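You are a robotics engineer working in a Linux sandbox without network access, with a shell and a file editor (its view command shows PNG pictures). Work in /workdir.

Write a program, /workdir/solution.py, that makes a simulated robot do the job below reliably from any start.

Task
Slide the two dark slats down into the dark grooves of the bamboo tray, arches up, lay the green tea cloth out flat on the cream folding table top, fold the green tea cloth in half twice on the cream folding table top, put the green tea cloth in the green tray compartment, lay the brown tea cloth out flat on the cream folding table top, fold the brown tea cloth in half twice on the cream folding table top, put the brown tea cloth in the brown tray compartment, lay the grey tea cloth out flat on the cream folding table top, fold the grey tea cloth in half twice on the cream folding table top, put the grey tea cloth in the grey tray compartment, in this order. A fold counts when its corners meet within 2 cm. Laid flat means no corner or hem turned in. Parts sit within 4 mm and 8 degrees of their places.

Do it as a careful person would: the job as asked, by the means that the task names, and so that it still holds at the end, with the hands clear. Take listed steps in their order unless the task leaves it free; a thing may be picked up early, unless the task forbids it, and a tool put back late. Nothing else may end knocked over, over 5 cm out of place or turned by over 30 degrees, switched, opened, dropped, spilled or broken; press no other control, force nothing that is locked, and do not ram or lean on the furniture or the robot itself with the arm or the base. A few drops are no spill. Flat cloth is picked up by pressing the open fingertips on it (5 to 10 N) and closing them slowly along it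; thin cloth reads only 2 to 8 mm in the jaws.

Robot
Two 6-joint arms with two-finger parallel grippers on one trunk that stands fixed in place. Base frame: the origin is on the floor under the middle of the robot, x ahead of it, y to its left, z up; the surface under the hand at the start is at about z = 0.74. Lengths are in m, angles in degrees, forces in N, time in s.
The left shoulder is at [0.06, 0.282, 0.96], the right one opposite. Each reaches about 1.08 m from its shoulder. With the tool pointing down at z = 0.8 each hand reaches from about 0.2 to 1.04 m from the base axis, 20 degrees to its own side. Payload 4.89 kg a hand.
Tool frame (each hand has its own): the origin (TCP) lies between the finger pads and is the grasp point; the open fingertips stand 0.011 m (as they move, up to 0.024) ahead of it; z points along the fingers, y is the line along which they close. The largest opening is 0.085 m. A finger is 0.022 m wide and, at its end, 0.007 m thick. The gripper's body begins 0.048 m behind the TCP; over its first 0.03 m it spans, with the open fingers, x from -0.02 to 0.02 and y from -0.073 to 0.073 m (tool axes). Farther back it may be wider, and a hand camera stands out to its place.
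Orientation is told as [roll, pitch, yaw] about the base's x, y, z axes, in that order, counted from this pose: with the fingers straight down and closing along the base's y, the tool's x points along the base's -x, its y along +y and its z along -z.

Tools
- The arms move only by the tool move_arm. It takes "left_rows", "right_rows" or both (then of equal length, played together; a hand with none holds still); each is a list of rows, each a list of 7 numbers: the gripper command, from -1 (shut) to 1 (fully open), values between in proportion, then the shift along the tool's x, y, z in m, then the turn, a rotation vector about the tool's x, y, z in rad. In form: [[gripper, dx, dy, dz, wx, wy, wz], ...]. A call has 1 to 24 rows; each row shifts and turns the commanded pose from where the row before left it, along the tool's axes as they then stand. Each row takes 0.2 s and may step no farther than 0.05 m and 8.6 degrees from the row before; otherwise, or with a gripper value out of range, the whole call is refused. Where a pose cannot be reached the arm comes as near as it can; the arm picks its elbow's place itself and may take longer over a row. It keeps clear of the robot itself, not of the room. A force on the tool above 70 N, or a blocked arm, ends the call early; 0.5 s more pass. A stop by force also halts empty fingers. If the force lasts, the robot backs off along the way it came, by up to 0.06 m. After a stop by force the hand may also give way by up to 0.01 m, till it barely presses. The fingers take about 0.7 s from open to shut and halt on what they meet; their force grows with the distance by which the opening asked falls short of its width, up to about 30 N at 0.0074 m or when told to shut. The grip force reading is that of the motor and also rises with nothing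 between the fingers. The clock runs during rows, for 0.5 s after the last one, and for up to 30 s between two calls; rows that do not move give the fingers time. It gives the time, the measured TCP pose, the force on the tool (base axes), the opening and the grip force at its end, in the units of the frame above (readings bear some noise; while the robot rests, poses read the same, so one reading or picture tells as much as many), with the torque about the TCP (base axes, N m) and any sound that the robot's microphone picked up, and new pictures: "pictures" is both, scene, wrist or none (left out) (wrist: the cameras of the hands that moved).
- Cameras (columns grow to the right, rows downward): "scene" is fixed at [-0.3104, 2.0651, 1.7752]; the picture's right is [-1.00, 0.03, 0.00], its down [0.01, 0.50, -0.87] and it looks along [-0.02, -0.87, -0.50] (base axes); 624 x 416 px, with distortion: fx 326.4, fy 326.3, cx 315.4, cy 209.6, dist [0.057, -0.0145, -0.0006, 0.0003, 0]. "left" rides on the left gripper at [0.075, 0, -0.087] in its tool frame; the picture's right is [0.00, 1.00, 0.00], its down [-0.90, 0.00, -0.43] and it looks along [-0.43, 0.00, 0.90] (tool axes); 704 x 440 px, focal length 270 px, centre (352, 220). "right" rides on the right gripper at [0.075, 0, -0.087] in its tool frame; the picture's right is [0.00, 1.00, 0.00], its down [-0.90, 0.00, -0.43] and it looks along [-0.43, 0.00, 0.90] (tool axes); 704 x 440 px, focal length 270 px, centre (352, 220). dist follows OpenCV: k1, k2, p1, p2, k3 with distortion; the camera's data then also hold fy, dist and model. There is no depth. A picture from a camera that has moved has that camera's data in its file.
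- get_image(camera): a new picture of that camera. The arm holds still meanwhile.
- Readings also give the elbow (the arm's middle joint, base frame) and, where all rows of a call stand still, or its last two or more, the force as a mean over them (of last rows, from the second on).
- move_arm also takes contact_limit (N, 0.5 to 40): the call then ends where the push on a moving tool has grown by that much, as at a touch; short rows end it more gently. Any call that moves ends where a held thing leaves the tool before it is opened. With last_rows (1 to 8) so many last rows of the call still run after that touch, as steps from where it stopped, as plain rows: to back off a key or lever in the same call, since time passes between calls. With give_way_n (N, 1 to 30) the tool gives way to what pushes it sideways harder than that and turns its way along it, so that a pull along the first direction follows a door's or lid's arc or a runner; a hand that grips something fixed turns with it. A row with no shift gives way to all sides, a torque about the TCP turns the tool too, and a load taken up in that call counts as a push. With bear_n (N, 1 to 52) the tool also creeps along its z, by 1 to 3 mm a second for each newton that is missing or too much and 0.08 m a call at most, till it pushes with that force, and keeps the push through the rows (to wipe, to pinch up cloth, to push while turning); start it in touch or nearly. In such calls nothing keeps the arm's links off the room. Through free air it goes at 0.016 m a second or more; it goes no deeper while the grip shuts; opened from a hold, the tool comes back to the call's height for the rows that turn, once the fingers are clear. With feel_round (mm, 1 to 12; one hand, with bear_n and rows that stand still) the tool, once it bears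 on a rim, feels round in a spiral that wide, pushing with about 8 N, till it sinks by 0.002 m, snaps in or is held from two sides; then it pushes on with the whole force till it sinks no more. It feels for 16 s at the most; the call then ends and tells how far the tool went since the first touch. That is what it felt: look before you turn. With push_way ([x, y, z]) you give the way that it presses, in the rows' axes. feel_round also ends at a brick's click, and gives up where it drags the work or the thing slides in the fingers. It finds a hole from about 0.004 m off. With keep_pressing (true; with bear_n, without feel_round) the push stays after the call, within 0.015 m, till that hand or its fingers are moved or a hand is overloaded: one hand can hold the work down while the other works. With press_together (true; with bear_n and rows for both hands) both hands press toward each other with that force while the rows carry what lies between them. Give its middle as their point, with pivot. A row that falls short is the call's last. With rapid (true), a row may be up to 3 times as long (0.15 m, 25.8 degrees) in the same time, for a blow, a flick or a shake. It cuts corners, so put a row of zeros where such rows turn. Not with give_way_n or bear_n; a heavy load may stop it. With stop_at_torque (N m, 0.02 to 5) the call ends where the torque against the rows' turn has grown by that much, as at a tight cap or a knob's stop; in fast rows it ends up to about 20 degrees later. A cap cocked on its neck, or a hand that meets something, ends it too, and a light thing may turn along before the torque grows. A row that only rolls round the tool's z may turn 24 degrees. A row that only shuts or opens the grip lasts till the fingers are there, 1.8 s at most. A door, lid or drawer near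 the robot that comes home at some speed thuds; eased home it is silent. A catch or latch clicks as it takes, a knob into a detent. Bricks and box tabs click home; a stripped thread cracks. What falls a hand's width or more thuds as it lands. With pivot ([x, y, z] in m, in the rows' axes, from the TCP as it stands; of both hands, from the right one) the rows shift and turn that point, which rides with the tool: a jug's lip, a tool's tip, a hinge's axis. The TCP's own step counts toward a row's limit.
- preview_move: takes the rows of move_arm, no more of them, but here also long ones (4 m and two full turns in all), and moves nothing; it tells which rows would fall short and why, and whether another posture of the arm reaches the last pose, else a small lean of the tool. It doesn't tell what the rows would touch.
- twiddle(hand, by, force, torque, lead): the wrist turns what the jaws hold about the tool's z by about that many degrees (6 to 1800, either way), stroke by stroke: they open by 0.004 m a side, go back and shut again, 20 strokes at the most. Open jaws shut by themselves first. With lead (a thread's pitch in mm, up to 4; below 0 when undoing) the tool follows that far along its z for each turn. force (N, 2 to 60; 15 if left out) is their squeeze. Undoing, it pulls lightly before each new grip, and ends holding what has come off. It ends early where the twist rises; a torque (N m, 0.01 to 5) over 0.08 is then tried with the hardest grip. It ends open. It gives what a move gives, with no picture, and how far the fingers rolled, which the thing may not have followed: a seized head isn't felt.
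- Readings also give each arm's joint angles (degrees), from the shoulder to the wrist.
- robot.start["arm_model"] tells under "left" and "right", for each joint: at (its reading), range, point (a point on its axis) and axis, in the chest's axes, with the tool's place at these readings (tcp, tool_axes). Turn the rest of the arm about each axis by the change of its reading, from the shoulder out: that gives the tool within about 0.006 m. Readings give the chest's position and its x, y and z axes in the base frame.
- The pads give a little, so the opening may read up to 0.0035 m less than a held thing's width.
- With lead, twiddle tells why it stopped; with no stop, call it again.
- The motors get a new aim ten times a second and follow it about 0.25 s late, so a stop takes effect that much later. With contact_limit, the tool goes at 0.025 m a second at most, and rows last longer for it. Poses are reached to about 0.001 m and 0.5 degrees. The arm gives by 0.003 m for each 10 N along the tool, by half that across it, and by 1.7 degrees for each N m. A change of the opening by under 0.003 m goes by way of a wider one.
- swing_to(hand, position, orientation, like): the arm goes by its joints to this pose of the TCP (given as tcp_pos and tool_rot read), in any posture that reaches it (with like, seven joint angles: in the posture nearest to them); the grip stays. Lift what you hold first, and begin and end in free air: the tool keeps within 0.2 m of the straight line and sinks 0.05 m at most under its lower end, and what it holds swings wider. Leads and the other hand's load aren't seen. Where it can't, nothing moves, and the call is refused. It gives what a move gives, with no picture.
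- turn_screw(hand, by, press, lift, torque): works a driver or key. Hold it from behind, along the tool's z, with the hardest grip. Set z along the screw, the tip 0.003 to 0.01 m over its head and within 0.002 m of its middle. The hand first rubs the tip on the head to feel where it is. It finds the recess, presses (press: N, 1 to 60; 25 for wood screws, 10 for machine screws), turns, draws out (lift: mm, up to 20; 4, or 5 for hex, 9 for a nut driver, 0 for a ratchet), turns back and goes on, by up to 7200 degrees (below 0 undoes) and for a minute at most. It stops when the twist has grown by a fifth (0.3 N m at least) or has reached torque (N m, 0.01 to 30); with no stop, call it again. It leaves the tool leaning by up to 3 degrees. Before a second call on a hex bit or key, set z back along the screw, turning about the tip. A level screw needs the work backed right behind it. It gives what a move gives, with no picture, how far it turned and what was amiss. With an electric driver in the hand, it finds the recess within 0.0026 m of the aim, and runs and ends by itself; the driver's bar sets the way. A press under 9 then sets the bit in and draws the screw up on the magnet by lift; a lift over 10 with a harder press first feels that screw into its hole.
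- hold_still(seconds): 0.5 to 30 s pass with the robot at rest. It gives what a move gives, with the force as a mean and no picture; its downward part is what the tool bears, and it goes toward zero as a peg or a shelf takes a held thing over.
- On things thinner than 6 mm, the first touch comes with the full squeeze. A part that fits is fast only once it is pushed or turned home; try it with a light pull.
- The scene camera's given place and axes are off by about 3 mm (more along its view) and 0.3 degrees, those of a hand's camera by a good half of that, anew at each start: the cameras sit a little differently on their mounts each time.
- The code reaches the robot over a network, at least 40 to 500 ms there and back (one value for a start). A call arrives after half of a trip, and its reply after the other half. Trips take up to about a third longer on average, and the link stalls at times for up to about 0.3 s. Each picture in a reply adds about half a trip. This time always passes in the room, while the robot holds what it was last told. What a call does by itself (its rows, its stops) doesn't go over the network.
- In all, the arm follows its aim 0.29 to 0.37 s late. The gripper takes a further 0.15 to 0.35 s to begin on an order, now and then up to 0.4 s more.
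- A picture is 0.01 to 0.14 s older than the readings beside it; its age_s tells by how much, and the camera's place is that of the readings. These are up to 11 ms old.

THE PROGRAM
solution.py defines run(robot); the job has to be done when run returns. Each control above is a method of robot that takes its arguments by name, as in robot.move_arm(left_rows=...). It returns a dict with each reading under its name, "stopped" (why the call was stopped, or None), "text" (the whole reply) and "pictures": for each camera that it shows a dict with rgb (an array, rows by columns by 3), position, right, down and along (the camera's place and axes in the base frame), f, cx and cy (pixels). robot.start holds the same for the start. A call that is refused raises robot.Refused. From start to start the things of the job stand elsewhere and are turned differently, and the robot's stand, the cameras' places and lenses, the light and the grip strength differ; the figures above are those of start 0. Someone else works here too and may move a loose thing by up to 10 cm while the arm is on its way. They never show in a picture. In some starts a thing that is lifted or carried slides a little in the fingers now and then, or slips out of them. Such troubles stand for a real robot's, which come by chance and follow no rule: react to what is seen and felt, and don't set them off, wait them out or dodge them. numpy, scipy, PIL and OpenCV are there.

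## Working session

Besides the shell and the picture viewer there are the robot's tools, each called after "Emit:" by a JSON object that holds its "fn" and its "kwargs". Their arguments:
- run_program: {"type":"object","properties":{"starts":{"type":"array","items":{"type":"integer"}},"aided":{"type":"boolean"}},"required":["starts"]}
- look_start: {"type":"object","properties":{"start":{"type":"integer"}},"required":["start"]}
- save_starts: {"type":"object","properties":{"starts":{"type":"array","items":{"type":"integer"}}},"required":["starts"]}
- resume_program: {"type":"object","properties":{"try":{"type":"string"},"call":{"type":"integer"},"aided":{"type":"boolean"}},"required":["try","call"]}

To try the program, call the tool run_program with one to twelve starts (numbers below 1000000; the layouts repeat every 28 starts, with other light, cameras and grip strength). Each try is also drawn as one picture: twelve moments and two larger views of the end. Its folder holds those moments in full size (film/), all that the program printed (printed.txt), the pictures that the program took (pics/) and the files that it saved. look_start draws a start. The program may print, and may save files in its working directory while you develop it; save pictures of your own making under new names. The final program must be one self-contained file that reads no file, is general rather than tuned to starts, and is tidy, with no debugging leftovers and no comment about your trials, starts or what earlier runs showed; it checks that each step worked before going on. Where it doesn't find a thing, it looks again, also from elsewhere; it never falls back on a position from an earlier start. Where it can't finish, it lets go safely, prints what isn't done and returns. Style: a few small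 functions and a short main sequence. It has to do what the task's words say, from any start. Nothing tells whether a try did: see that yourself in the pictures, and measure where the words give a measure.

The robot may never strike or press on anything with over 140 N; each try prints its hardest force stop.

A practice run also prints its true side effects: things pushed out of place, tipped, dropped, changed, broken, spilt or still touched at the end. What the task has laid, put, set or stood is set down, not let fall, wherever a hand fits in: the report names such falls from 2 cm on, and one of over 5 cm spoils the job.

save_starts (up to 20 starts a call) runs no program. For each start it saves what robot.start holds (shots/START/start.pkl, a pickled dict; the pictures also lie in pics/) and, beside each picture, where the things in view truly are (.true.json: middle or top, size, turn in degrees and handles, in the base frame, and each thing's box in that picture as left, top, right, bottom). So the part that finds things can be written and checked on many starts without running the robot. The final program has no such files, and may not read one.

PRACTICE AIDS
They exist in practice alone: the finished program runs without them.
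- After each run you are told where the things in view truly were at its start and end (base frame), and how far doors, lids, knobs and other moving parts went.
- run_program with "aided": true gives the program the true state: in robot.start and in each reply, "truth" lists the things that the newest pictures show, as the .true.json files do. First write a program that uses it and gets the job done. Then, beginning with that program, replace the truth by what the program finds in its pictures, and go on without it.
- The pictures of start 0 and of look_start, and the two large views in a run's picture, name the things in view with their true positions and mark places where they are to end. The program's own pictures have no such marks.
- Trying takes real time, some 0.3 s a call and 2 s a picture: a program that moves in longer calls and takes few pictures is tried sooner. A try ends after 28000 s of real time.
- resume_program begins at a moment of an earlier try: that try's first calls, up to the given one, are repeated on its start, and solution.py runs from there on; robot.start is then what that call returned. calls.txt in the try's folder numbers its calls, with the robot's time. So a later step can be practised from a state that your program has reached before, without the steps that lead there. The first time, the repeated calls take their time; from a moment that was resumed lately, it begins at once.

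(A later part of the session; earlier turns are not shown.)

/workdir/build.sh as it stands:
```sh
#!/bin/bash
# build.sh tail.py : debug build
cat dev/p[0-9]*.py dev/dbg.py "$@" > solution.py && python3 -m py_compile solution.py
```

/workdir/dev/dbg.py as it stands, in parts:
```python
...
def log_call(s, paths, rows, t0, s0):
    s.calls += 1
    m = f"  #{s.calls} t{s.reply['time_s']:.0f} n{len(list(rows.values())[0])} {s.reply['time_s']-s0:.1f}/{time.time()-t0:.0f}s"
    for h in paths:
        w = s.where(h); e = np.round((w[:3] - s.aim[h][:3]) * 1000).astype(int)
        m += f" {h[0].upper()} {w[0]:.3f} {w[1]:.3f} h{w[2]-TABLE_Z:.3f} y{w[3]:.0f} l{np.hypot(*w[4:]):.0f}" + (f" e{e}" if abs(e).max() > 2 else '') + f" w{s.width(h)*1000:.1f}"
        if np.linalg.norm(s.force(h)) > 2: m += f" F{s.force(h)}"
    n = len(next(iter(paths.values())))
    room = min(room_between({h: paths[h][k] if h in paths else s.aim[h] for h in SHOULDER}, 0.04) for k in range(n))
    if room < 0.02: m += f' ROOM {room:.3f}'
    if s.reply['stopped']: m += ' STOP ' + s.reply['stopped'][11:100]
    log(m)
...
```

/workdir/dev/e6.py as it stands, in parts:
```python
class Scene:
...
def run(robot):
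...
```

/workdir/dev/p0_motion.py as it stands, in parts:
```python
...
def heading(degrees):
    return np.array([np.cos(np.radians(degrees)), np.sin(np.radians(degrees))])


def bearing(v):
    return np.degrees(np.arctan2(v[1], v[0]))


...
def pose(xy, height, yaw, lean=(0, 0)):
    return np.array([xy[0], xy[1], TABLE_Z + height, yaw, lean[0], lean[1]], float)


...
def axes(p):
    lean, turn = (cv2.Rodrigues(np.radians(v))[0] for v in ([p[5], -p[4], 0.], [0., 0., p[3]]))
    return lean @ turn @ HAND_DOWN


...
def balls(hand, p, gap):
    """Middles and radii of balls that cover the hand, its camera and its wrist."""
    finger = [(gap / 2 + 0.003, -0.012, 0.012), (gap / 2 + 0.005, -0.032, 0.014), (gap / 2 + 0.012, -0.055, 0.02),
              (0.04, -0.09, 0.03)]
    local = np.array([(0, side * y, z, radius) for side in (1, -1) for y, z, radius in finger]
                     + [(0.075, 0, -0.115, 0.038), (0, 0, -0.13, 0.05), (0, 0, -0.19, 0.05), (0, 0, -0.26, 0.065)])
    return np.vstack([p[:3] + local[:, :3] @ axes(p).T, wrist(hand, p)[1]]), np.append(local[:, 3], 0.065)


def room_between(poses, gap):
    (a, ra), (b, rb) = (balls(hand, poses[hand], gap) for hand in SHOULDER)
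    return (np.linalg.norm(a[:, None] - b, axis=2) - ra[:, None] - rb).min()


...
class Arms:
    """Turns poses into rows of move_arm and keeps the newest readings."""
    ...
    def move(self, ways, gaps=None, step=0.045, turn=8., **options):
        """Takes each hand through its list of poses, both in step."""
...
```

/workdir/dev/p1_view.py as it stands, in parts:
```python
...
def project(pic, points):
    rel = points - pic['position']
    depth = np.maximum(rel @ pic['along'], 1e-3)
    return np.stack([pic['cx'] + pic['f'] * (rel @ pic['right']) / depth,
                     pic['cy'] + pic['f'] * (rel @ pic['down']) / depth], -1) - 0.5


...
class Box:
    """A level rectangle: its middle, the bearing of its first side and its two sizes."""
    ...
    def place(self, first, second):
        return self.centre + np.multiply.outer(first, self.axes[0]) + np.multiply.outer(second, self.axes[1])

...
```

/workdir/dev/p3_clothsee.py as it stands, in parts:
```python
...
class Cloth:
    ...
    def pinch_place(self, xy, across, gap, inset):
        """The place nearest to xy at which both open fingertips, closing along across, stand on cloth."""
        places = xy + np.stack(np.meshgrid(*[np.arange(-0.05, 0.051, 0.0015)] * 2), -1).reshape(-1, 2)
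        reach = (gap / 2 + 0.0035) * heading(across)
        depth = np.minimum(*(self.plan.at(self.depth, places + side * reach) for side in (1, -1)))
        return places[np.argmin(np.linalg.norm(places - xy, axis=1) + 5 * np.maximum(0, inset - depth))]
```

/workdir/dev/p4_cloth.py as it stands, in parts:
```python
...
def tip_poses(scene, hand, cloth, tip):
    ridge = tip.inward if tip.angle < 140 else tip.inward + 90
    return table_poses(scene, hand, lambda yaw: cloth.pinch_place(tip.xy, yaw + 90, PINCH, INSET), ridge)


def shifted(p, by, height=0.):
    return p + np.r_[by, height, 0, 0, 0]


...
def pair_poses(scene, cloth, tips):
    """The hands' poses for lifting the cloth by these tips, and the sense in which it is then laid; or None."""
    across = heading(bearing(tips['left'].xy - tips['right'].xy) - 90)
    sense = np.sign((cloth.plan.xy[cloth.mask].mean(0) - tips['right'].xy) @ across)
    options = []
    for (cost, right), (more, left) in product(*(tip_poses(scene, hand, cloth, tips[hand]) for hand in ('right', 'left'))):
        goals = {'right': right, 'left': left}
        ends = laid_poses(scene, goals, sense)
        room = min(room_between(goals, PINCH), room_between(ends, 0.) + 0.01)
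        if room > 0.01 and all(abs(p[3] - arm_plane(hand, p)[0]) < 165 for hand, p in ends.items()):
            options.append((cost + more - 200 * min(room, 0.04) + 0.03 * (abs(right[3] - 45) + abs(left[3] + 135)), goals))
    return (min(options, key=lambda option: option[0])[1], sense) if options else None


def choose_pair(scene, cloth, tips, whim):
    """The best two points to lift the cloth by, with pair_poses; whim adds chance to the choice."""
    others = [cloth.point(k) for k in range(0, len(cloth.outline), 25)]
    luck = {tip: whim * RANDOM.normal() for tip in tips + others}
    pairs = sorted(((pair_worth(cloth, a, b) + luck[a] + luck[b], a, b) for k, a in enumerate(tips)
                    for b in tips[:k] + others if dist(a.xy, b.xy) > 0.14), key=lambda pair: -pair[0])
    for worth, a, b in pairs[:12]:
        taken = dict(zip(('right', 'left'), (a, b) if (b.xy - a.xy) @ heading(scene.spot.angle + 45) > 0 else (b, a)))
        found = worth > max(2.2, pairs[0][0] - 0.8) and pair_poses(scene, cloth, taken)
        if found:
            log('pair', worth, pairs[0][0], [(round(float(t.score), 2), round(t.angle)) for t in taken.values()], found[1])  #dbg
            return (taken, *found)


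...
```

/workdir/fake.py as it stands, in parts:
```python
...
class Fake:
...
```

View /workdir/v/a.jpg

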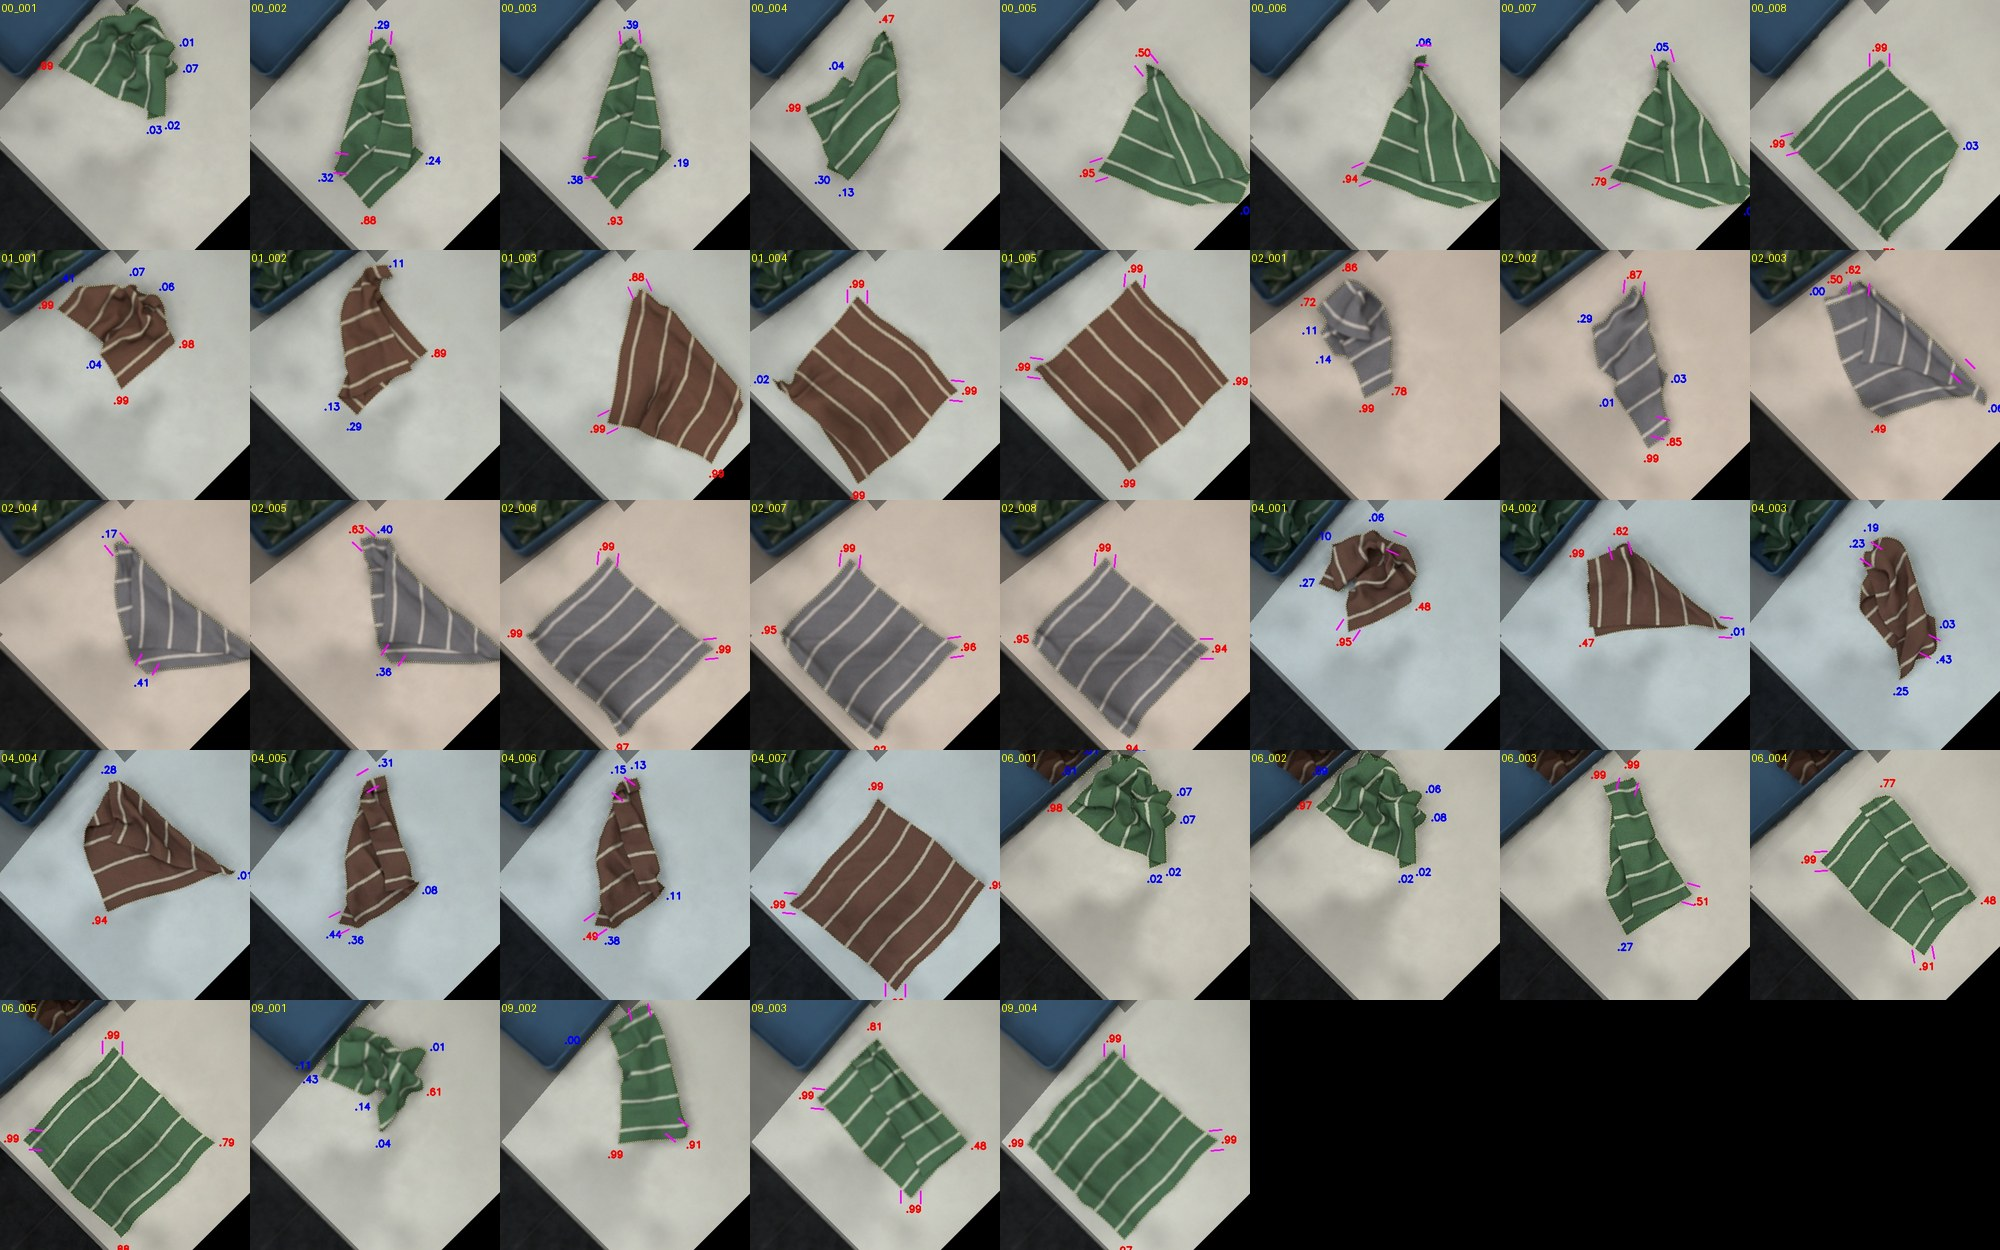

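```bash
cd /workdir; python3 - <<'E'
s=open('dev/p3_clothsee.py').read()
s=s.replace("+ 5 * np.maximum(0, inset - depth)","+ 20 * np.maximum(0, inset - depth)")
open('dev/p3_clothsee.py','w').write(s)
s=open('dev/p4_cloth.py').read()
s=s.replace("ridge = tip.inward if tip.angle < 140 else tip.inward + 90","ridge = tip.inward if tip.angle > 68 else tip.inward + 90").replace("> 0.14), key","> 0.13), key")
open('dev/p4_cloth.py','w').write(s)
E
./build.sh dev/e6.py
cat > faketest.py <<'E'
import sys; sys.path.insert(0,'/workdir')
import fake, solution as S, numpy as np, cv2, os, re
st=int(re.search(r'start(\d+)',os.getcwd()).group(1))
R=fake.Fake(st); T=R.start['truth']; sc0=S.Scene(R.start)
a=S.bearing(sc0.heaps['green']-sc0.heaps['grey'])-90
W={'basket':S.Box(sc0.heaps['brown'],a,S.BASKET),'cloth':None,'sc':None,'n':0}
h=.12
SH={'kite':[(-.1,-.12),(-.07,.06),(.09,.1),(.08,-.02)],'tri':[(-h,-h),(-h,h),(h,-h)],'near':[(-h,-h),(-h,h),(.08,h),(h,.08),(h,-h)],'flat':[(-h,-h),(-h,h),(h,h),(h,-h)],
    'half':[(-h,-h),(-h,h),(0,h),(0,-h)],'quarter':[(-h,-.05),(-h,.07),(0,.07),(0,-.05)]}
def pic(p):
    im=np.full((440,704,3),160,np.uint8)
    q=lambda B,pts,z:[S.project(p,np.array([[*B.place(*x),z] for x in pts])).astype(np.int32)]
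    B=W['basket']; cv2.fillPoly(im,q(B,[(-.0775,-.26),(-.0775,.26),(.0775,.26),(.0775,-.26)],.775),(55,95,135))
    for v,c in((.17,(40,85,50)),(0,(85,50,38)),(-.17,(75,78,88))): cv2.fillPoly(im,q(B,[(-.06,v-.06),(-.06,v+.06),(.06,v+.06),(.06,v-.06)],.76),c)
    if W['cloth']:
        B=W['sc'].spot; m=cv2.fillPoly(np.zeros((440,704),np.uint8),q(B,SH[W['cloth']],.742),1); c=np.zeros_like(im); c[:]=(40,85,50)
        for v in np.linspace(-.104,.104,5): cv2.fillPoly(c,q(B,[(-.125,v-.002),(-.125,v+.002),(.125,v+.002),(.125,v-.002)],.742),(150,150,150))
        im[m>0]=c[m>0]
    return im
R.pic=pic
def after(name,f):
    g=getattr(S,name)
    def w(*a,**k):
        r=g(*a,**k); W['sc']=a[1]; f(*a); return r
    setattr(S,name,w)
g0=S.slide_basket
def sb(A,sc,goal): W['basket']=goal; g0(A,sc,goal)
S.slide_basket=sb
after('fetch',lambda *a:W.update(cloth='kite'))
after('lift_by_one',lambda *a:W.update(cloth='tri'))
after('lift_by_two',lambda *a:W.update(cloth={'kite':'tri','tri':'near','near':'flat','flat':'flat'}[W['cloth']]))
after('fold_first',lambda *a:W.update(cloth='half')); after('fold_second',lambda *a:W.update(cloth='quarter'))
S.run(R)
E
for s in 5 21; do mkdir -p /tmp/start$s; cd /tmp/start$s; rm -f *; timeout 200 python3 /workdir/faketest.py; done; grep -c . /tmp/start21/log.txt; grep -v '^  #' /tmp/start5/log.txt | head -70 | cut -c1-170; grep -h ROOM /tmp/start5/log.txt /tmp/start21/log.txt | cut -c1-170 | head -20
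```

```text
252
1 0.004 Mon Dec 21 19:51:44 2026
basket [0.825 0.056] 40.078 [0.156 0.519]
basket [ 0.756 -0.012] 45.0 [0.154 0.519]
heap 0.015 [ 0.876 -0.135]
k004_left area 0.425
flat? [0.181 0.165 0.121 0.205] [113.  77. 121.  53.] [0.272 0.144] 73.74
single left 0.997
pinch 0 {'left': 2.0}
k005_left area 0.513
flat? [0.24  0.063 0.277 0.24 ] [ 42. 177.  50.  94.] [0.24  0.242] 45.0
pair 4.686 4.686 [(1.0, 92), (0.23, 45)] -1.0
pinch 0 {'right': 2.0, 'left': 2.0}
span 0.322
k006_left area 1.002
flat? [0.24  0.201 0.243 0.241] [ 94. 134.  92.  94.] [0.241 0.244] 45.0
pull
k007_left area 1.002
flat? [0.24  0.201 0.243 0.241] [ 94. 134.  92.  94.] [0.241 0.244] 45.0
pair 5.3 5.3 [(1.0, 92), (1.0, 90)] 1.0
pinch 0 {'right': 2.0, 'left': 2.0}
span 0.322
k008_left area 1.017
flat? [0.24  0.24  0.24  0.241] [94. 94. 92. 94.] [0.241 0.244] 45.0
FLAT 130.6
pinch 0 {'right': 2.0, 'left': 2.0}
k009_left area 0.505
rect? [0.12  0.242] 45.0 1.001
HALF 150.0
pinch 0 {'right': 2.0, 'left': 2.0}
k010_left area 0.253
rect? [0.121 0.12 ] 45.0 1.004
QUARTER 167.9
VARIANT top28
pinch 0 {'right': 2.0}
lifted 2.0
k011_left area 0.253
rect? [0.121 0.12 ] 45.0 1.004
VARIANT top20
pinch 0 {'right': 2.0}
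lifted 2.0
k012_left area 0.253
rect? [0.121 0.12 ] 45.0 1.004
VARIANT out30
pinch 0 {'right': 2.0}
lifted 2.0
PLACED 229.7
heap 0.015 [0.635 0.106]
k015_left area 0.425
flat? [0.181 0.165 0.121 0.205] [113.  77. 121.  53.] [0.272 0.144] 73.74
single left 0.997
pinch 0 {'left': 2.0}
k016_left area 0.513
flat? [0.24  0.063 0.277 0.24 ] [ 42. 177.  50.  94.] [0.24  0.242] 45.0
pair 4.686 4.686 [(1.0, 92), (0.23, 45)] -1.0
pinch 0 {'right': 2.0, 'left': 2.0}
span 0.322
k017_left area 1.002
flat? [0.24  0.201 0.243 0.241] [ 94. 134.  92.  94.] [0.241 0.244] 45.0
pull
k018_left area 1.002
flat? [0.24  0.201 0.243 0.241] [ 94. 134.  92.  94.] [0.241 0.244] 45.0
pair 5.3 5.3 [(1.0, 92), (1.0, 90)] 1.0
pinch 0 {'right': 2.0, 'left': 2.0}
span 0.322
k019_left area 1.017
flat? [0.24  0.24  0.24  0.241] [94. 94. 92. 94.] [0.241 0.244] 45.0
FLAT 343.2
pinch 0 {'right': 2.0, 'left': 2.0}
k020_left area 0.505
rect? [0.12  0.242] 45.0 1.001
  #51 t92 n5 1.9/0s R 0.684 0.234 h0.070 y43 l0 w2.0 L 0.812 0.355 h0.070 y-137 l0 w2.0 ROOM -0.015
  #52 t94 n3 1.5/0s R 0.684 0.234 h0.004 y43 l0 w2.0 L 0.812 0.355 h0.004 y-137 l0 w2.0 ROOM -0.015
  #53 t97 n10 2.9/0s R 0.647 0.267 h0.004 y43 l0 w2.0 L 0.778 0.392 h0.004 y-137 l0 w2.0 ROOM -0.015
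  #54 t98 n3 1.5/0s L 0.778 0.392 h0.110 y-137 l0 w2.0 R 0.647 0.267 h0.110 y43 l1 w2.0 ROOM -0.014
  #55 t100 n5 1.9/0s L 0.811 0.212 h0.338 y-135 l10 w85.0 R 0.656 -0.015 h0.130 y45 l0 w2.0 ROOM 0.014
  #174 t305 n5 1.9/0s R 0.684 0.234 h0.070 y43 l0 w2.0 L 0.812 0.355 h0.070 y-137 l0 w2.0 ROOM -0.015
  #175 t306 n3 1.5/0s R 0.684 0.234 h0.004 y43 l0 w2.0 L 0.812 0.355 h0.004 y-137 l0 w2.0 ROOM -0.015
  #176 t309 n10 2.9/0s R 0.647 0.267 h0.004 y43 l0 w2.0 L 0.778 0.392 h0.004 y-137 l0 w2.0 ROOM -0.015
  #177 t311 n3 1.5/0s L 0.778 0.392 h0.110 y-137 l0 w2.0 R 0.647 0.267 h0.110 y43 l1 w2.0 ROOM -0.014
  #178 t313 n5 1.9/0s L 0.811 0.212 h0.338 y-135 l10 w85.0 R 0.656 -0.015 h0.130 y45 l0 w2.0 ROOM 0.014
  #33 t60 n3 1.5/0s L 0.745 0.117 h0.110 y-83 l0 w35.0 R 0.555 0.025 h0.130 y45 l0 w35.0 ROOM 0.019
  #36 t64 n5 1.9/0s R 0.733 0.128 h0.070 y94 l0 w28.0 L 0.871 0.265 h0.070 y-79 l0 w28.0 ROOM 0.014
  #37 t65 n3 1.5/0s R 0.733 0.128 h0.004 y94 l0 w28.0 L 0.871 0.265 h0.004 y-79 l0 w28.0 ROOM 0.014
  #38 t69 n13 3.5/0s R 0.733 0.128 h0.004 y94 l0 w2.0 L 0.871 0.265 h0.004 y-79 l0 w2.0 ROOM 0.014
  #39 t72 n12 3.3/0s L 0.685 0.452 h0.251 y-79 l0 w2.0 R 0.547 0.315 h0.251 y94 l5 w2.0 ROOM -0.000
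  #40 t78 n24 5.7/0s L 0.767 0.535 h0.251 y-79 l0 w2.0 R 0.547 0.315 h0.251 y94 l5 w2.0 ROOM 0.015
  #41 t80 n4 1.7/0s L 0.781 0.549 h0.251 y-79 l0 w2.0 R 0.547 0.315 h0.251 y94 l5 w2.0 ROOM 0.015
  #51 t92 n5 1.9/0s R 0.583 0.274 h0.070 y43 l0 w2.0 L 0.711 0.395 h0.070 y-137 l0 w2.0 ROOM -0.022
  #52 t94 n3 1.5/0s R 0.583 0.274 h0.004 y43 l0 w2.0 L 0.711 0.395 h0.004 y-137 l0 w2.0 ROOM -0.022
  #53 t97 n10 2.9/0s R 0.546 0.307 h0.004 y43 l0 w2.0 L 0.677 0.432 h0.004 y-137 l0 w2.0 ROOM -0.023
```

```bash
cd /workdir; cat > dev/e7.py <<'E'


def run(robot):
    A = Arms(robot); uv = lambda U, V: np.array([U - V, U + V]) / 2 ** .5
    for yr, yl, lr, ll, b in ((45, -135, 0, 0, 45), (90, -90, 0, 0, 45), (0, 0, 0, 0, 45), (0, -170, 0, 0, 45), (45, -135, 15, -15, 45), (135, -45, 0, 0, 135), (90, -90, 0, 0, 90), (45, -135, 0, 0, 10), (170, -10, 0, 0, 175)):
        r = pose(uv(0.63, -0.45), 0.16, yr, lr * heading(b)); l = pose(r[:2] + 0.28 * heading(b), 0.16, yl, ll * heading(b))
        A.move({'left': [l], 'right': [r]}, {'left': 0.028, 'right': 0.028})
        step = axes(A.aim['left']).T @ np.append(-0.01 * heading(b), 0)
        rep = robot.preview_move(left_rows=[[-0.34, *step, 0, 0, 0]] * 24)
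        m = re.search(r'row[s]? (\d+)', rep['text']); k = int(m.group(1)) if m else 24
        print(yr, yl, lr, ll, b, 'span', round(0.28 - 0.01 * k, 2), 'model', round(room_between({'right': A.aim['right'], 'left': shifted(A.aim['left'], -0.01 * k * heading(b))}, 0.028), 3), rep['text'][:130].replace('\n', ' '))
E
./build.sh dev/e7.py
```

```text
(no output)
```

Emit:
{"fn": "run_program", "kwargs": {"starts": [0], "aided": true}}

```text
start 0: the program ran to its end; ended at 30 s after 18 calls; force stops 0; side effects: none; picture: runs/008_start0/film.png
truly, at the start (base frame, m): bamboo tray middle [0.651, -0.229, 0.756], turned -135.0 degrees; dark slat middle [0.419, 0.003, 0.765], turned -135.0 degrees; dark slat middle [0.447, -0.025, 0.765], turned -135.0 degrees; green tea cloth middle [0.67, 0.042, 0.758]; cream folding table top top [0.992, 0.152, 0.74], turned -135.0 degrees; green tray compartment top [0.534, -0.112, 0.747], turned -135.0 degrees; brown tea cloth middle [0.787, -0.087, 0.758]; brown tray compartment top [0.651, -0.229, 0.747], turned -135.0 degrees; grey tea cloth middle [0.904, -0.209, 0.761]; grey tray compartment top [0.767, -0.346, 0.747], turned -135.0 degrees; narrow basket middle [0.785, -0.081, 0.757], turned -137.0 degrees
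truly, at the end (base frame, m): bamboo tray middle [0.651, -0.229, 0.756], turned -135.0 degrees; dark slat middle [0.419, 0.003, 0.765], turned -135.0 degrees; dark slat middle [0.447, -0.025, 0.765], turned -135.0 degrees; green tea cloth middle [0.67, 0.042, 0.758]; cream folding table top top [0.992, 0.152, 0.74], turned -135.0 degrees; green tray compartment top [0.534, -0.112, 0.747], turned -135.0 degrees; brown tea cloth middle [0.787, -0.087, 0.758]; brown tray compartment top [0.651, -0.229, 0.747], turned -135.0 degrees; grey tea cloth middle [0.904, -0.209, 0.761]; grey tray compartment top [0.767, -0.346, 0.747], turned -135.0 degrees; narrow basket middle [0.785, -0.081, 0.757], turned -137.0 degrees
45 -135 0 0 45 span 0.09 model -0.046 left hand would fall short: row 19, 20, 21, 22, 23, 24 (row 19: the arm would meet the other arm; short by 0.009 m and 0.0 degrees
90 -90 0 0 45 span 0.09 model -0.046 left hand would fall short: row 19, 20, 21, 22, 23, 24 (row 19: the arm would meet the other arm; short by 0.01 m and 0.0 degrees;
0 0 0 0 45 span 0.09 model -0.046 left hand would fall short: row 19, 20, 21, 22, 23, 24 (row 19: the arm would meet the other arm; short by 0.01 m and 0.0 degrees;
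0 -170 0 0 45 span 0.09 model -0.046 left hand would fall short: row 19, 20, 21, 22, 23, 24 (row 19: the arm would meet the other arm; short by 0.009 m and 0.0 degrees
45 -135 15 -15 45 span 0.04 model -0.009 every row is in reach
135 -45 0 0 135 span 0.08 model -0.05 left hand would fall short: row 20, 21, 22, 23, 24 (row 20: the arm would meet the other arm; short by 0.004 m and 0.0 degrees; no
90 -90 0 0 90 span 0.07 model -0.057 left hand would fall short: row 21, 22, 23, 24 (row 21: the arm would meet the other arm; short by 0.009 m and 0.0 degrees; no cle
45 -135 0 0 10 span 0.21 model -0.037 left hand would fall short: row 7, 8, 9, 10, 11, 12, 13, 14, 15, 16, 17, 18, 19, 20, 21, 22, 23, 24 (row 7: the arm would meet the
170 -10 0 0 175 span 0.27 model -0.035 left hand would fall short: row 1, 2, 3, 4, 5, 6, 7, 8, 9, 10, 11, 12, 13, 14, 15, 16, 17, 18, 19, 20, 21, 22, 23, 24 (row 1: the
```

```bash
cd /workdir; sed -i 's/(0, 0, -0.26, 0.065)/(0, 0, -0.26, 0.055)/; s/np.append(local\[:, 3\], 0.065)/np.append(local[:, 3], 0.055)/' dev/p0_motion.py
sed -i 's/if room > 0.01 and all/if room > 0.005 and all/' dev/p4_cloth.py; sed -i 's/if room < 0.02: m/if room < 0.0: m/' dev/dbg.py
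./build.sh dev/e6.py; for s in 0 3 13; do mkdir -p /tmp/start$s; cd /tmp/start$s; rm -f *; timeout 200 python3 /workdir/faketest.py; grep -c ROOM log.txt; grep -c PLACED log.txt; done
```

```text
0
2
0
2
1
2
```

Emit:
{"fn": "run_program", "kwargs": {"starts": [0,3,5,7,8,10,11,13,14,18,21,26], "aided": true}}

```text
start 0: the program crashed; ended at 8 s after 7 calls; force stops 0; side effects: none; picture: runs/009_start0/film.png
truly, at the start (base frame, m): bamboo tray middle [0.651, -0.229, 0.756], turned -135.0 degrees; dark slat middle [0.419, 0.003, 0.765], turned -135.0 degrees; dark slat middle [0.447, -0.025, 0.765], turned -135.0 degrees; green tea cloth middle [0.67, 0.042, 0.758]; cream folding table top top [0.992, 0.152, 0.74], turned -135.0 degrees; green tray compartment top [0.534, -0.112, 0.747], turned -135.0 degrees; brown tea cloth middle [0.787, -0.087, 0.758]; brown tray compartment top [0.651, -0.229, 0.747], turned -135.0 degrees; grey tea cloth middle [0.904, -0.209, 0.761]; grey tray compartment top [0.767, -0.346, 0.747], turned -135.0 degrees; narrow basket middle [0.785, -0.081, 0.757], turned -137.0 degrees
truly, at the end (base frame, m): bamboo tray middle [0.651, -0.229, 0.756], turned -135.0 degrees; dark slat middle [0.419, 0.003, 0.765], turned -135.0 degrees; dark slat middle [0.447, -0.025, 0.765], turned -135.0 degrees; green tea cloth middle [0.67, 0.042, 0.758]; cream folding table top top [0.992, 0.152, 0.74], turned -135.0 degrees; green tray compartment top [0.534, -0.112, 0.747], turned -135.0 degrees; brown tea cloth middle [0.787, -0.087, 0.758]; brown tray compartment top [0.651, -0.229, 0.747], turned -135.0 degrees; grey tea cloth middle [0.904, -0.209, 0.761]; grey tray compartment top [0.767, -0.346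, 0.747], turned -135.0 degrees; narrow basket middle [0.785, -0.081, 0.757], turned -137.0 degrees
Traceback (most recent call last):
  File "solution.py", line 928, in run
    sc.basket = find_basket(A, sc, sc.heaps['brown'])
                ~~~~~~~~~~~^^^^^^^^^^^^^^^^^^^^^^^^^^
  File "solution.py", line 342, in find_basket
    raise Trouble('the basket is not to be seen')
<run_path>.Trouble: the basket is not to be seen

start 3: the program crashed; ended at 23 s after 15 calls; force stops 0; side effects: none; picture: runs/009_start3/film.png
truly, at the start (base frame, m): bamboo tray middle [0.628, -0.225, 0.756], turned 45.0 degrees; dark slat middle [0.448, -0.021, 0.761], turned -135.0 degrees; dark slat middle [0.412, 0.01, 0.765], turned -135.0 degrees; green tea cloth middle [0.734, 0.107, 0.758]; cream folding table top top [0.957, 0.188, 0.74], turned -135.0 degrees; green tray compartment top [0.745, -0.341, 0.747], turned 45.0 degrees; brown tea cloth middle [0.847, -0.025, 0.758]; brown tray compartment top [0.628, -0.225, 0.747], turned 45.0 degrees; grey tea cloth middle [0.961, -0.15, 0.761]; grey tray compartment top [0.51, -0.109, 0.747], turned 45.0 degrees
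truly, at the end (base frame, m): bamboo tray middle [0.628, -0.225, 0.756], turned 45.0 degrees; dark slat middle [0.448, -0.021, 0.761], turned -135.0 degrees; dark slat middle [0.412, 0.01, 0.765], turned -135.0 degrees; green tea cloth middle [0.647, 0.02, 0.758]; cream folding table top top [0.957, 0.188, 0.74], turned -135.0 degrees; green tray compartment top [0.745, -0.341, 0.747], turned 45.0 degrees; brown tea cloth middle [0.769, -0.104, 0.758]; brown tray compartment top [0.628, -0.225, 0.747], turned 45.0 degrees; grey tea cloth middle [0.892, -0.22, 0.761]; grey tray compartment top [0.51, -0.109, 0.747], turned 45.0 degrees; narrow basket middle [0.767, -0.098, 0.757], turned -135.0 degrees
Traceback (most recent call last):
  File "solution.py", line 929, in run
    make_room(A, sc)
    ~~~~~~~~~^^^^^^^
  File "solution.py", line 362, in make_room
    slide_basket(arms, scene, goal)
    ~~~~~~~~~~~~^^^^^^^^^^^^^^^^^^^
  File "solution.py", line 353, in slide_basket
    scene.basket = find_basket(arms, scene, goal.centre)
                   ~~~~~~~~~~~^^^^^^^^^^^^^^^^^^^^^^^^^^
  File "solution.py", line 342, in find_basket
    raise Trouble('the basket is not to be seen')
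<run_path>.Trouble: the basket is not to be seen

start 5: the program crashed; ended at 9 s after 7 calls; force stops 0; side effects: none; picture: runs/009_start5/film.png
truly, at the start (base frame, m): bamboo tray middle [0.683, -0.207, 0.756], turned -135.0 degrees; dark slat middle [0.442, 0.061, 0.761], turned -137.0 degrees; dark slat middle [0.482, 0.01, 0.765], turned -135.0 degrees; green tea cloth middle [0.715, 0.19, 0.758]; cream folding table top top [1.028, 0.188, 0.74], turned -135.0 degrees; green tray compartment top [0.566, -0.091, 0.747], turned -135.0 degrees; brown tea cloth middle [0.825, 0.055, 0.758]; brown tray compartment top [0.683, -0.207, 0.747], turned -135.0 degrees; grey tea cloth middle [0.936, -0.073, 0.761]; grey tray compartment top [0.8, -0.323, 0.747], turned -135.0 degrees; narrow basket middle [0.824, 0.061, 0.757], turned -140.0 degrees
truly, at the end (base frame, m): bamboo tray middle [0.683, -0.207, 0.756], turned -135.0 degrees; dark slat middle [0.442, 0.061, 0.761], turned -137.0 degrees; dark slat middle [0.482, 0.01, 0.765], turned -135.0 degrees; green tea cloth middle [0.715, 0.19, 0.758]; cream folding table top top [1.028, 0.188, 0.74], turned -135.0 degrees; green tray compartment top [0.566, -0.091, 0.747], turned -135.0 degrees; brown tea cloth middle [0.825, 0.055, 0.758]; brown tray compartment top [0.683, -0.207, 0.747], turned -135.0 degrees; grey tea cloth middle [0.936, -0.073, 0.761]; grey tray compartment top [0.8, -0.323, 0.747], turned -135.0 degrees; narrow basket middle [0.824, 0.061, 0.757], turned -140.0 degrees
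Traceback (most recent call last):
  File "solution.py", line 928, in run
    sc.basket = find_basket(A, sc, sc.heaps['brown'])
                ~~~~~~~~~~~^^^^^^^^^^^^^^^^^^^^^^^^^^
  File "solution.py", line 342, in find_basket
    raise Trouble('the basket is not to be seen')
<run_path>.Trouble: the basket is not to be seen

start 7: the program ran to its end; ended at 357 s after 156 calls; force stops 0; side effects: none; picture: runs/009_start7/film.png
truly, at the start (base frame, m): bamboo tray middle [0.634, -0.222, 0.756], turned -134.0 degrees; dark slat middle [0.419, 0.003, 0.765], turned -135.0 degrees; dark slat middle [0.455, -0.018, 0.765], turned -135.0 degrees; green tea cloth middle [0.781, 0.092, 0.758]; cream folding table top top [0.992, 0.152, 0.74], turned -135.0 degrees; green tray compartment top [0.516, -0.106, 0.747], turned -134.0 degrees; brown tea cloth middle [0.864, -0.061, 0.758]; brown tray compartment top [0.634, -0.222, 0.747], turned -134.0 degrees; grey tea cloth middle [0.95, -0.207, 0.761]; grey tray compartment top [0.752, -0.338, 0.747], turned -134.0 degrees
truly, at the end (base frame, m): bamboo tray middle [0.634, -0.222, 0.756], turned -134.0 degrees; dark slat middle [0.419, 0.003, 0.765], turned -135.0 degrees; dark slat middle [0.455, -0.018, 0.765], turned -135.0 degrees; green tea cloth middle [0.754, 0.274, 0.749]; cream folding table top top [0.992, 0.152, 0.74], turned -135.0 degrees; green tray compartment top [0.516, -0.106, 0.747], turned -134.0 degrees; brown tea cloth middle [0.803, -0.127, 0.758]; brown tray compartment top [0.634, -0.222, 0.747], turned -134.0 degrees; grey tea cloth middle [0.927, -0.242, 0.761]; grey tray compartment top [0.752, -0.338, 0.747], turned -134.0 degrees; narrow basket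 middle [0.801, -0.121, 0.757], turned -134.0 degrees

start 8: the program crashed; ended at 10 s after 7 calls; force stops 0; side effects: none; picture: runs/009_start8/film.png
truly, at the start (base frame, m): bamboo tray middle [0.649, -0.233, 0.756], turned -135.0 degrees; dark slat middle [0.419, 0.003, 0.765], turned -135.0 degrees; dark slat middle [0.447, -0.025, 0.765], turned -135.0 degrees; green tea cloth middle [0.709, 0.145, 0.758]; cream folding table top top [0.992, 0.152, 0.74], turned -135.0 degrees; green tray compartment top [0.532, -0.117, 0.747], turned -135.0 degrees; brown tea cloth middle [0.803, -0.002, 0.758]; brown tray compartment top [0.649, -0.233, 0.747], turned -135.0 degrees; grey tea cloth middle [0.898, -0.142, 0.761]; grey tray compartment top [0.766, -0.349, 0.747], turned -135.0 degrees; narrow basket middle [0.802, 0.004, 0.757], turned -147.0 degrees
truly, at the end (base frame, m): bamboo tray middle [0.649, -0.233, 0.756], turned -135.0 degrees; dark slat middle [0.419, 0.003, 0.765], turned -135.0 degrees; dark slat middle [0.447, -0.025, 0.765], turned -135.0 degrees; green tea cloth middle [0.709, 0.145, 0.758]; cream folding table top top [0.992, 0.152, 0.74], turned -135.0 degrees; green tray compartment top [0.532, -0.117, 0.747], turned -135.0 degrees; brown tea cloth middle [0.803, -0.002, 0.758]; brown tray compartment top [0.649, -0.233, 0.747], turned -135.0 degrees; grey tea cloth middle [0.898, -0.142, 0.761]; grey tray compartment top [0.766, -0.349, 0.747], turned -135.0 degrees; narrow basket middle [0.802, 0.004, 0.757], turned -147.0 degrees
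Traceback (most recent call last):
  File "solution.py", line 928, in run
    sc.basket = find_basket(A, sc, sc.heaps['brown'])
                ~~~~~~~~~~~^^^^^^^^^^^^^^^^^^^^^^^^^^
  File "solution.py", line 342, in find_basket
    raise Trouble('the basket is not to be seen')
<run_path>.Trouble: the basket is not to be seen

start 10: the program crashed; ended at 9 s after 7 calls; force stops 0; side effects: none; picture: runs/009_start10/film.png
truly, at the start (base frame, m): bamboo tray middle [0.633, -0.227, 0.756], turned -136.0 degrees; dark slat middle [0.419, 0.003, 0.765], turned -135.0 degrees; dark slat middle [0.447, -0.025, 0.765], turned -135.0 degrees; green tea cloth middle [0.675, 0.103, 0.758]; cream folding table top top [0.992, 0.152, 0.74], turned -135.0 degrees; green tray compartment top [0.518, -0.109, 0.747], turned -136.0 degrees; brown tea cloth middle [0.821, 0.008, 0.758]; brown tray compartment top [0.633, -0.227, 0.747], turned -136.0 degrees; grey tea cloth middle [0.965, -0.08, 0.761]; grey tray compartment top [0.748, -0.345, 0.747], turned -136.0 degrees; narrow basket middle [0.818, 0.013, 0.757], turned -123.0 degrees
truly, at the end (base frame, m): bamboo tray middle [0.633, -0.227, 0.756], turned -136.0 degrees; dark slat middle [0.419, 0.003, 0.765], turned -135.0 degrees; dark slat middle [0.447, -0.025, 0.765], turned -135.0 degrees; green tea cloth middle [0.675, 0.103, 0.758]; cream folding table top top [0.992, 0.152, 0.74], turned -135.0 degrees; green tray compartment top [0.518, -0.109, 0.747], turned -136.0 degrees; brown tea cloth middle [0.821, 0.008, 0.758]; brown tray compartment top [0.633, -0.227, 0.747], turned -136.0 degrees; grey tea cloth middle [0.965, -0.08, 0.761]; grey tray compartment top [0.748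, -0.345, 0.747], turned -136.0 degrees; narrow basket middle [0.818, 0.013, 0.757], turned -123.0 degrees
Traceback (most recent call last):
  File "solution.py", line 928, in run
    sc.basket = find_basket(A, sc, sc.heaps['brown'])
                ~~~~~~~~~~~^^^^^^^^^^^^^^^^^^^^^^^^^^
  File "solution.py", line 342, in find_basket
    raise Trouble('the basket is not to be seen')
<run_path>.Trouble: the basket is not to be seen

start 11: the program crashed; ended at 10 s after 7 calls; force stops 0; side effects: none; picture: runs/009_start11/film.png
truly, at the start (base frame, m): bamboo tray middle [0.591, -0.171, 0.756], turned -135.0 degrees; dark slat middle [0.348, 0.074, 0.765], turned -135.0 degrees; dark slat middle [0.376, 0.045, 0.765], turned -135.0 degrees; green tea cloth middle [0.623, 0.243, 0.758]; cream folding table top top [0.922, 0.223, 0.74], turned -135.0 degrees; green tray compartment top [0.475, -0.055, 0.747], turned -135.0 degrees; brown tea cloth middle [0.72, 0.098, 0.758]; brown tray compartment top [0.591, -0.171, 0.747], turned -135.0 degrees; grey tea cloth middle [0.818, -0.04, 0.761]; grey tray compartment top [0.708, -0.288, 0.747], turned -135.0 degrees; narrow basket middle [0.719, 0.104, 0.757], turned -146.0 degrees
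truly, at the end (base frame, m): bamboo tray middle [0.591, -0.171, 0.756], turned -135.0 degrees; dark slat middle [0.348, 0.074, 0.765], turned -135.0 degrees; dark slat middle [0.376, 0.045, 0.765], turned -135.0 degrees; green tea cloth middle [0.623, 0.243, 0.758]; cream folding table top top [0.922, 0.223, 0.74], turned -135.0 degrees; green tray compartment top [0.475, -0.055, 0.747], turned -135.0 degrees; brown tea cloth middle [0.72, 0.098, 0.758]; brown tray compartment top [0.591, -0.171, 0.747], turned -135.0 degrees; grey tea cloth middle [0.818, -0.04, 0.761]; grey tray compartment top [0.708, -0.288, 0.747], turned -135.0 degrees; narrow basket middle [0.719, 0.104, 0.757], turned -146.0 degrees
Traceback (most recent call last):
  File "solution.py", line 928, in run
    sc.basket = find_basket(A, sc, sc.heaps['brown'])
                ~~~~~~~~~~~^^^^^^^^^^^^^^^^^^^^^^^^^^
  File "solution.py", line 342, in find_basket
    raise Trouble('the basket is not to be seen')
<run_path>.Trouble: the basket is not to be seen

start 13: the program ran to its end; ended at 342 s after 156 calls; force stops 0; side effects: none; picture: runs/009_start13/film.png
truly, at the start (base frame, m): bamboo tray middle [0.644, -0.241, 0.756], turned -136.0 degrees; dark slat middle [0.419, 0.003, 0.765], turned -135.0 degrees; dark slat middle [0.447, -0.025, 0.765], turned -135.0 degrees; green tea cloth middle [0.78, 0.086, 0.758]; cream folding table top top [0.992, 0.152, 0.74], turned -135.0 degrees; green tray compartment top [0.528, -0.124, 0.747], turned -136.0 degrees; brown tea cloth middle [0.886, -0.053, 0.758]; brown tray compartment top [0.644, -0.241, 0.747], turned -136.0 degrees; grey tea cloth middle [0.993, -0.184, 0.761]; grey tray compartment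 top [0.759, -0.359, 0.747], turned -136.0 degrees; narrow basket middle [0.885, -0.047, 0.757], turned -142.0 degrees
truly, at the end (base frame, m): bamboo tray middle [0.644, -0.241, 0.756], turned -136.0 degrees; dark slat middle [0.419, 0.003, 0.765], turned -135.0 degrees; dark slat middle [0.447, -0.025, 0.765], turned -135.0 degrees; green tea cloth middle [0.68, -0.01, 0.758]; cream folding table top top [0.992, 0.152, 0.74], turned -135.0 degrees; green tray compartment top [0.528, -0.124, 0.747], turned -136.0 degrees; brown tea cloth middle [0.801, 0.243, 0.756]; brown tray compartment top [0.644, -0.241, 0.747], turned -136.0 degrees; grey tea cloth middle [0.921, -0.255, 0.761]; grey tray compartment top [0.759, -0.359, 0.747], turned -136.0 degrees; narrow basket middle [0.798, -0.13, 0.757], turned -136.0 degrees

start 14: the program crashed; ended at 10 s after 7 calls; force stops 0; side effects: none; picture: runs/009_start14/film.png
truly, at the start (base frame, m): bamboo tray middle [0.615, -0.123, 0.756], turned -135.0 degrees; dark slat middle [0.383, 0.109, 0.765], turned -135.0 degrees; dark slat middle [0.412, 0.081, 0.765], turned -135.0 degrees; green tea cloth middle [0.601, 0.172, 0.758]; cream folding table top top [0.957, 0.258, 0.74], turned -135.0 degrees; green tray compartment top [0.499, -0.006, 0.747], turned -135.0 degrees; brown tea cloth middle [0.731, 0.056, 0.758]; brown tray compartment top [0.615, -0.123, 0.747], turned -135.0 degrees; grey tea cloth middle [0.861, -0.052, 0.761]; grey tray compartment top [0.732, -0.24, 0.747], turned -135.0 degrees; narrow basket middle [0.729, 0.062, 0.757], turned -131.0 degrees
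truly, at the end (base frame, m): bamboo tray middle [0.615, -0.123, 0.756], turned -135.0 degrees; dark slat middle [0.383, 0.109, 0.765], turned -135.0 degrees; dark slat middle [0.412, 0.081, 0.765], turned -135.0 degrees; green tea cloth middle [0.601, 0.172, 0.758]; cream folding table top top [0.957, 0.258, 0.74], turned -135.0 degrees; green tray compartment top [0.499, -0.006, 0.747], turned -135.0 degrees; brown tea cloth middle [0.731, 0.056, 0.758]; brown tray compartment top [0.615, -0.123, 0.747], turned -135.0 degrees; grey tea cloth middle [0.861, -0.052, 0.761]; grey tray compartment top [0.732, -0.24, 0.747], turned -135.0 degrees; narrow basket middle [0.729, 0.062, 0.757], turned -131.0 degrees
Traceback (most recent call last):
  File "solution.py", line 928, in run
    sc.basket = find_basket(A, sc, sc.heaps['brown'])
                ~~~~~~~~~~~^^^^^^^^^^^^^^^^^^^^^^^^^^
  File "solution.py", line 342, in find_basket
    raise Trouble('the basket is not to be seen')
<run_path>.Trouble: the basket is not to be seen

start 18: the program crashed; ended at 8 s after 7 calls; force stops 0; side effects: none; picture: runs/009_start18/film.png
truly, at the start (base frame, m): bamboo tray middle [0.615, -0.194, 0.756], turned -135.0 degrees; dark slat middle [0.383, 0.038, 0.765], turned -135.0 degrees; dark slat middle [0.412, 0.01, 0.765], turned -135.0 degrees; green tea cloth middle [0.651, 0.194, 0.758]; cream folding table top top [0.957, 0.188, 0.74], turned -135.0 degrees; green tray compartment top [0.499, -0.077, 0.747], turned -135.0 degrees; brown tea cloth middle [0.78, 0.077, 0.758]; brown tray compartment top [0.615, -0.194, 0.747], turned -135.0 degrees; grey tea cloth middle [0.909, -0.033, 0.761]; grey tray compartment top [0.732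, -0.31, 0.747], turned -135.0 degrees; narrow basket middle [0.778, 0.083, 0.757], turned -132.0 degrees
truly, at the end (base frame, m): bamboo tray middle [0.615, -0.194, 0.756], turned -135.0 degrees; dark slat middle [0.383, 0.038, 0.765], turned -135.0 degrees; dark slat middle [0.412, 0.01, 0.765], turned -135.0 degrees; green tea cloth middle [0.651, 0.194, 0.758]; cream folding table top top [0.957, 0.188, 0.74], turned -135.0 degrees; green tray compartment top [0.499, -0.077, 0.747], turned -135.0 degrees; brown tea cloth middle [0.78, 0.077, 0.758]; brown tray compartment top [0.615, -0.194, 0.747], turned -135.0 degrees; grey tea cloth middle [0.909, -0.033, 0.761]; grey tray compartment top [0.732, -0.31, 0.747], turned -135.0 degrees; narrow basket middle [0.778, 0.083, 0.757], turned -132.0 degrees
Traceback (most recent call last):
  File "solution.py", line 928, in run
    sc.basket = find_basket(A, sc, sc.heaps['brown'])
                ~~~~~~~~~~~^^^^^^^^^^^^^^^^^^^^^^^^^^
  File "solution.py", line 342, in find_basket
    raise Trouble('the basket is not to be seen')
<run_path>.Trouble: the basket is not to be seen

start 21: the program crashed; ended at 24 s after 15 calls; force stops 0; side effects: none; picture: runs/009_start21/film.png
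truly, at the start (base frame, m): bamboo tray middle [0.591, -0.176, 0.756], turned -135.0 degrees; dark slat middle [0.348, 0.074, 0.765], turned -135.0 degrees; dark slat middle [0.392, 0.016, 0.761], turned -139.0 degrees; green tea cloth middle [0.629, 0.249, 0.758]; cream folding table top top [0.922, 0.223, 0.74], turned -135.0 degrees; green tray compartment top [0.474, -0.06, 0.747], turned -135.0 degrees; brown tea cloth middle [0.728, 0.105, 0.758]; brown tray compartment top [0.591, -0.176, 0.747], turned -135.0 degrees; grey tea cloth middle [0.827, -0.031, 0.761]; grey tray compartment top [0.708, -0.292, 0.747], turned -135.0 degrees; narrow basket middle [0.727, 0.111, 0.757], turned -145.0 degrees
truly, at the end (base frame, m): bamboo tray middle [0.591, -0.176, 0.756], turned -135.0 degrees; dark slat middle [0.348, 0.074, 0.765], turned -135.0 degrees; dark slat middle [0.392, 0.016, 0.761], turned -139.0 degrees; green tea cloth middle [0.529, 0.152, 0.758]; cream folding table top top [0.922, 0.223, 0.74], turned -135.0 degrees; green tray compartment top [0.474, -0.06, 0.747], turned -135.0 degrees; brown tea cloth middle [0.65, 0.027, 0.758]; brown tray compartment top [0.591, -0.176, 0.747], turned -135.0 degrees; grey tea cloth middle [0.772, -0.091, 0.761]; grey tray compartment top [0.708, -0.292, 0.747], turned -135.0 degrees; narrow basket middle [0.648, 0.033, 0.757], turned -135.0 degrees
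Traceback (most recent call last):
  File "solution.py", line 929, in run
    make_room(A, sc)
    ~~~~~~~~~^^^^^^^
  File "solution.py", line 362, in make_room
    slide_basket(arms, scene, goal)
    ~~~~~~~~~~~~^^^^^^^^^^^^^^^^^^^
  File "solution.py", line 353, in slide_basket
    scene.basket = find_basket(arms, scene, goal.centre)
                   ~~~~~~~~~~~^^^^^^^^^^^^^^^^^^^^^^^^^^
  File "solution.py", line 342, in find_basket
    raise Trouble('the basket is not to be seen')
<run_path>.Trouble: the basket is not to be seen

start 26: the program ran to its end; ended at 335 s after 175 calls; force stops 0; side effects: none; picture: runs/009_start26/film.png
truly, at the start (base frame, m): bamboo tray middle [0.655, -0.249, 0.756], turned -135.0 degrees; dark slat middle [0.419, 0.003, 0.765], turned -135.0 degrees; dark slat middle [0.465, -0.04, 0.761], turned -134.0 degrees; green tea cloth middle [0.673, 0.108, 0.758]; cream folding table top top [0.992, 0.152, 0.74], turned -135.0 degrees; green tray compartment top [0.538, -0.133, 0.747], turned -135.0 degrees; brown tea cloth middle [0.802, -0.008, 0.758]; brown tray compartment top [0.655, -0.249, 0.747], turned -135.0 degrees; grey tea cloth middle [0.932, -0.117, 0.761]; grey tray compartment top [0.773, -0.365, 0.747], turned -135.0 degrees; narrow basket middle [0.8, -0.002, 0.757], turned -131.0 degrees
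truly, at the end (base frame, m): bamboo tray middle [0.655, -0.249, 0.756], turned -135.0 degrees; dark slat middle [0.419, 0.003, 0.765], turned -135.0 degrees; dark slat middle [0.465, -0.04, 0.761], turned -134.0 degrees; green tea cloth middle [0.617, 0.054, 0.758]; cream folding table top top [0.992, 0.152, 0.74], turned -135.0 degrees; green tray compartment top [0.538, -0.133, 0.747], turned -135.0 degrees; brown tea cloth middle [0.739, -0.069, 0.758]; brown tray compartment top [0.655, -0.249, 0.747], turned -135.0 degrees; grey tea cloth middle [0.835, 0.163, 0.745]; grey tray compartment top [0.773, -0.365, 0.747], turned -135.0 degrees; narrow basket middle [0.737, -0.064, 0.757], turned -135.0 degrees
```

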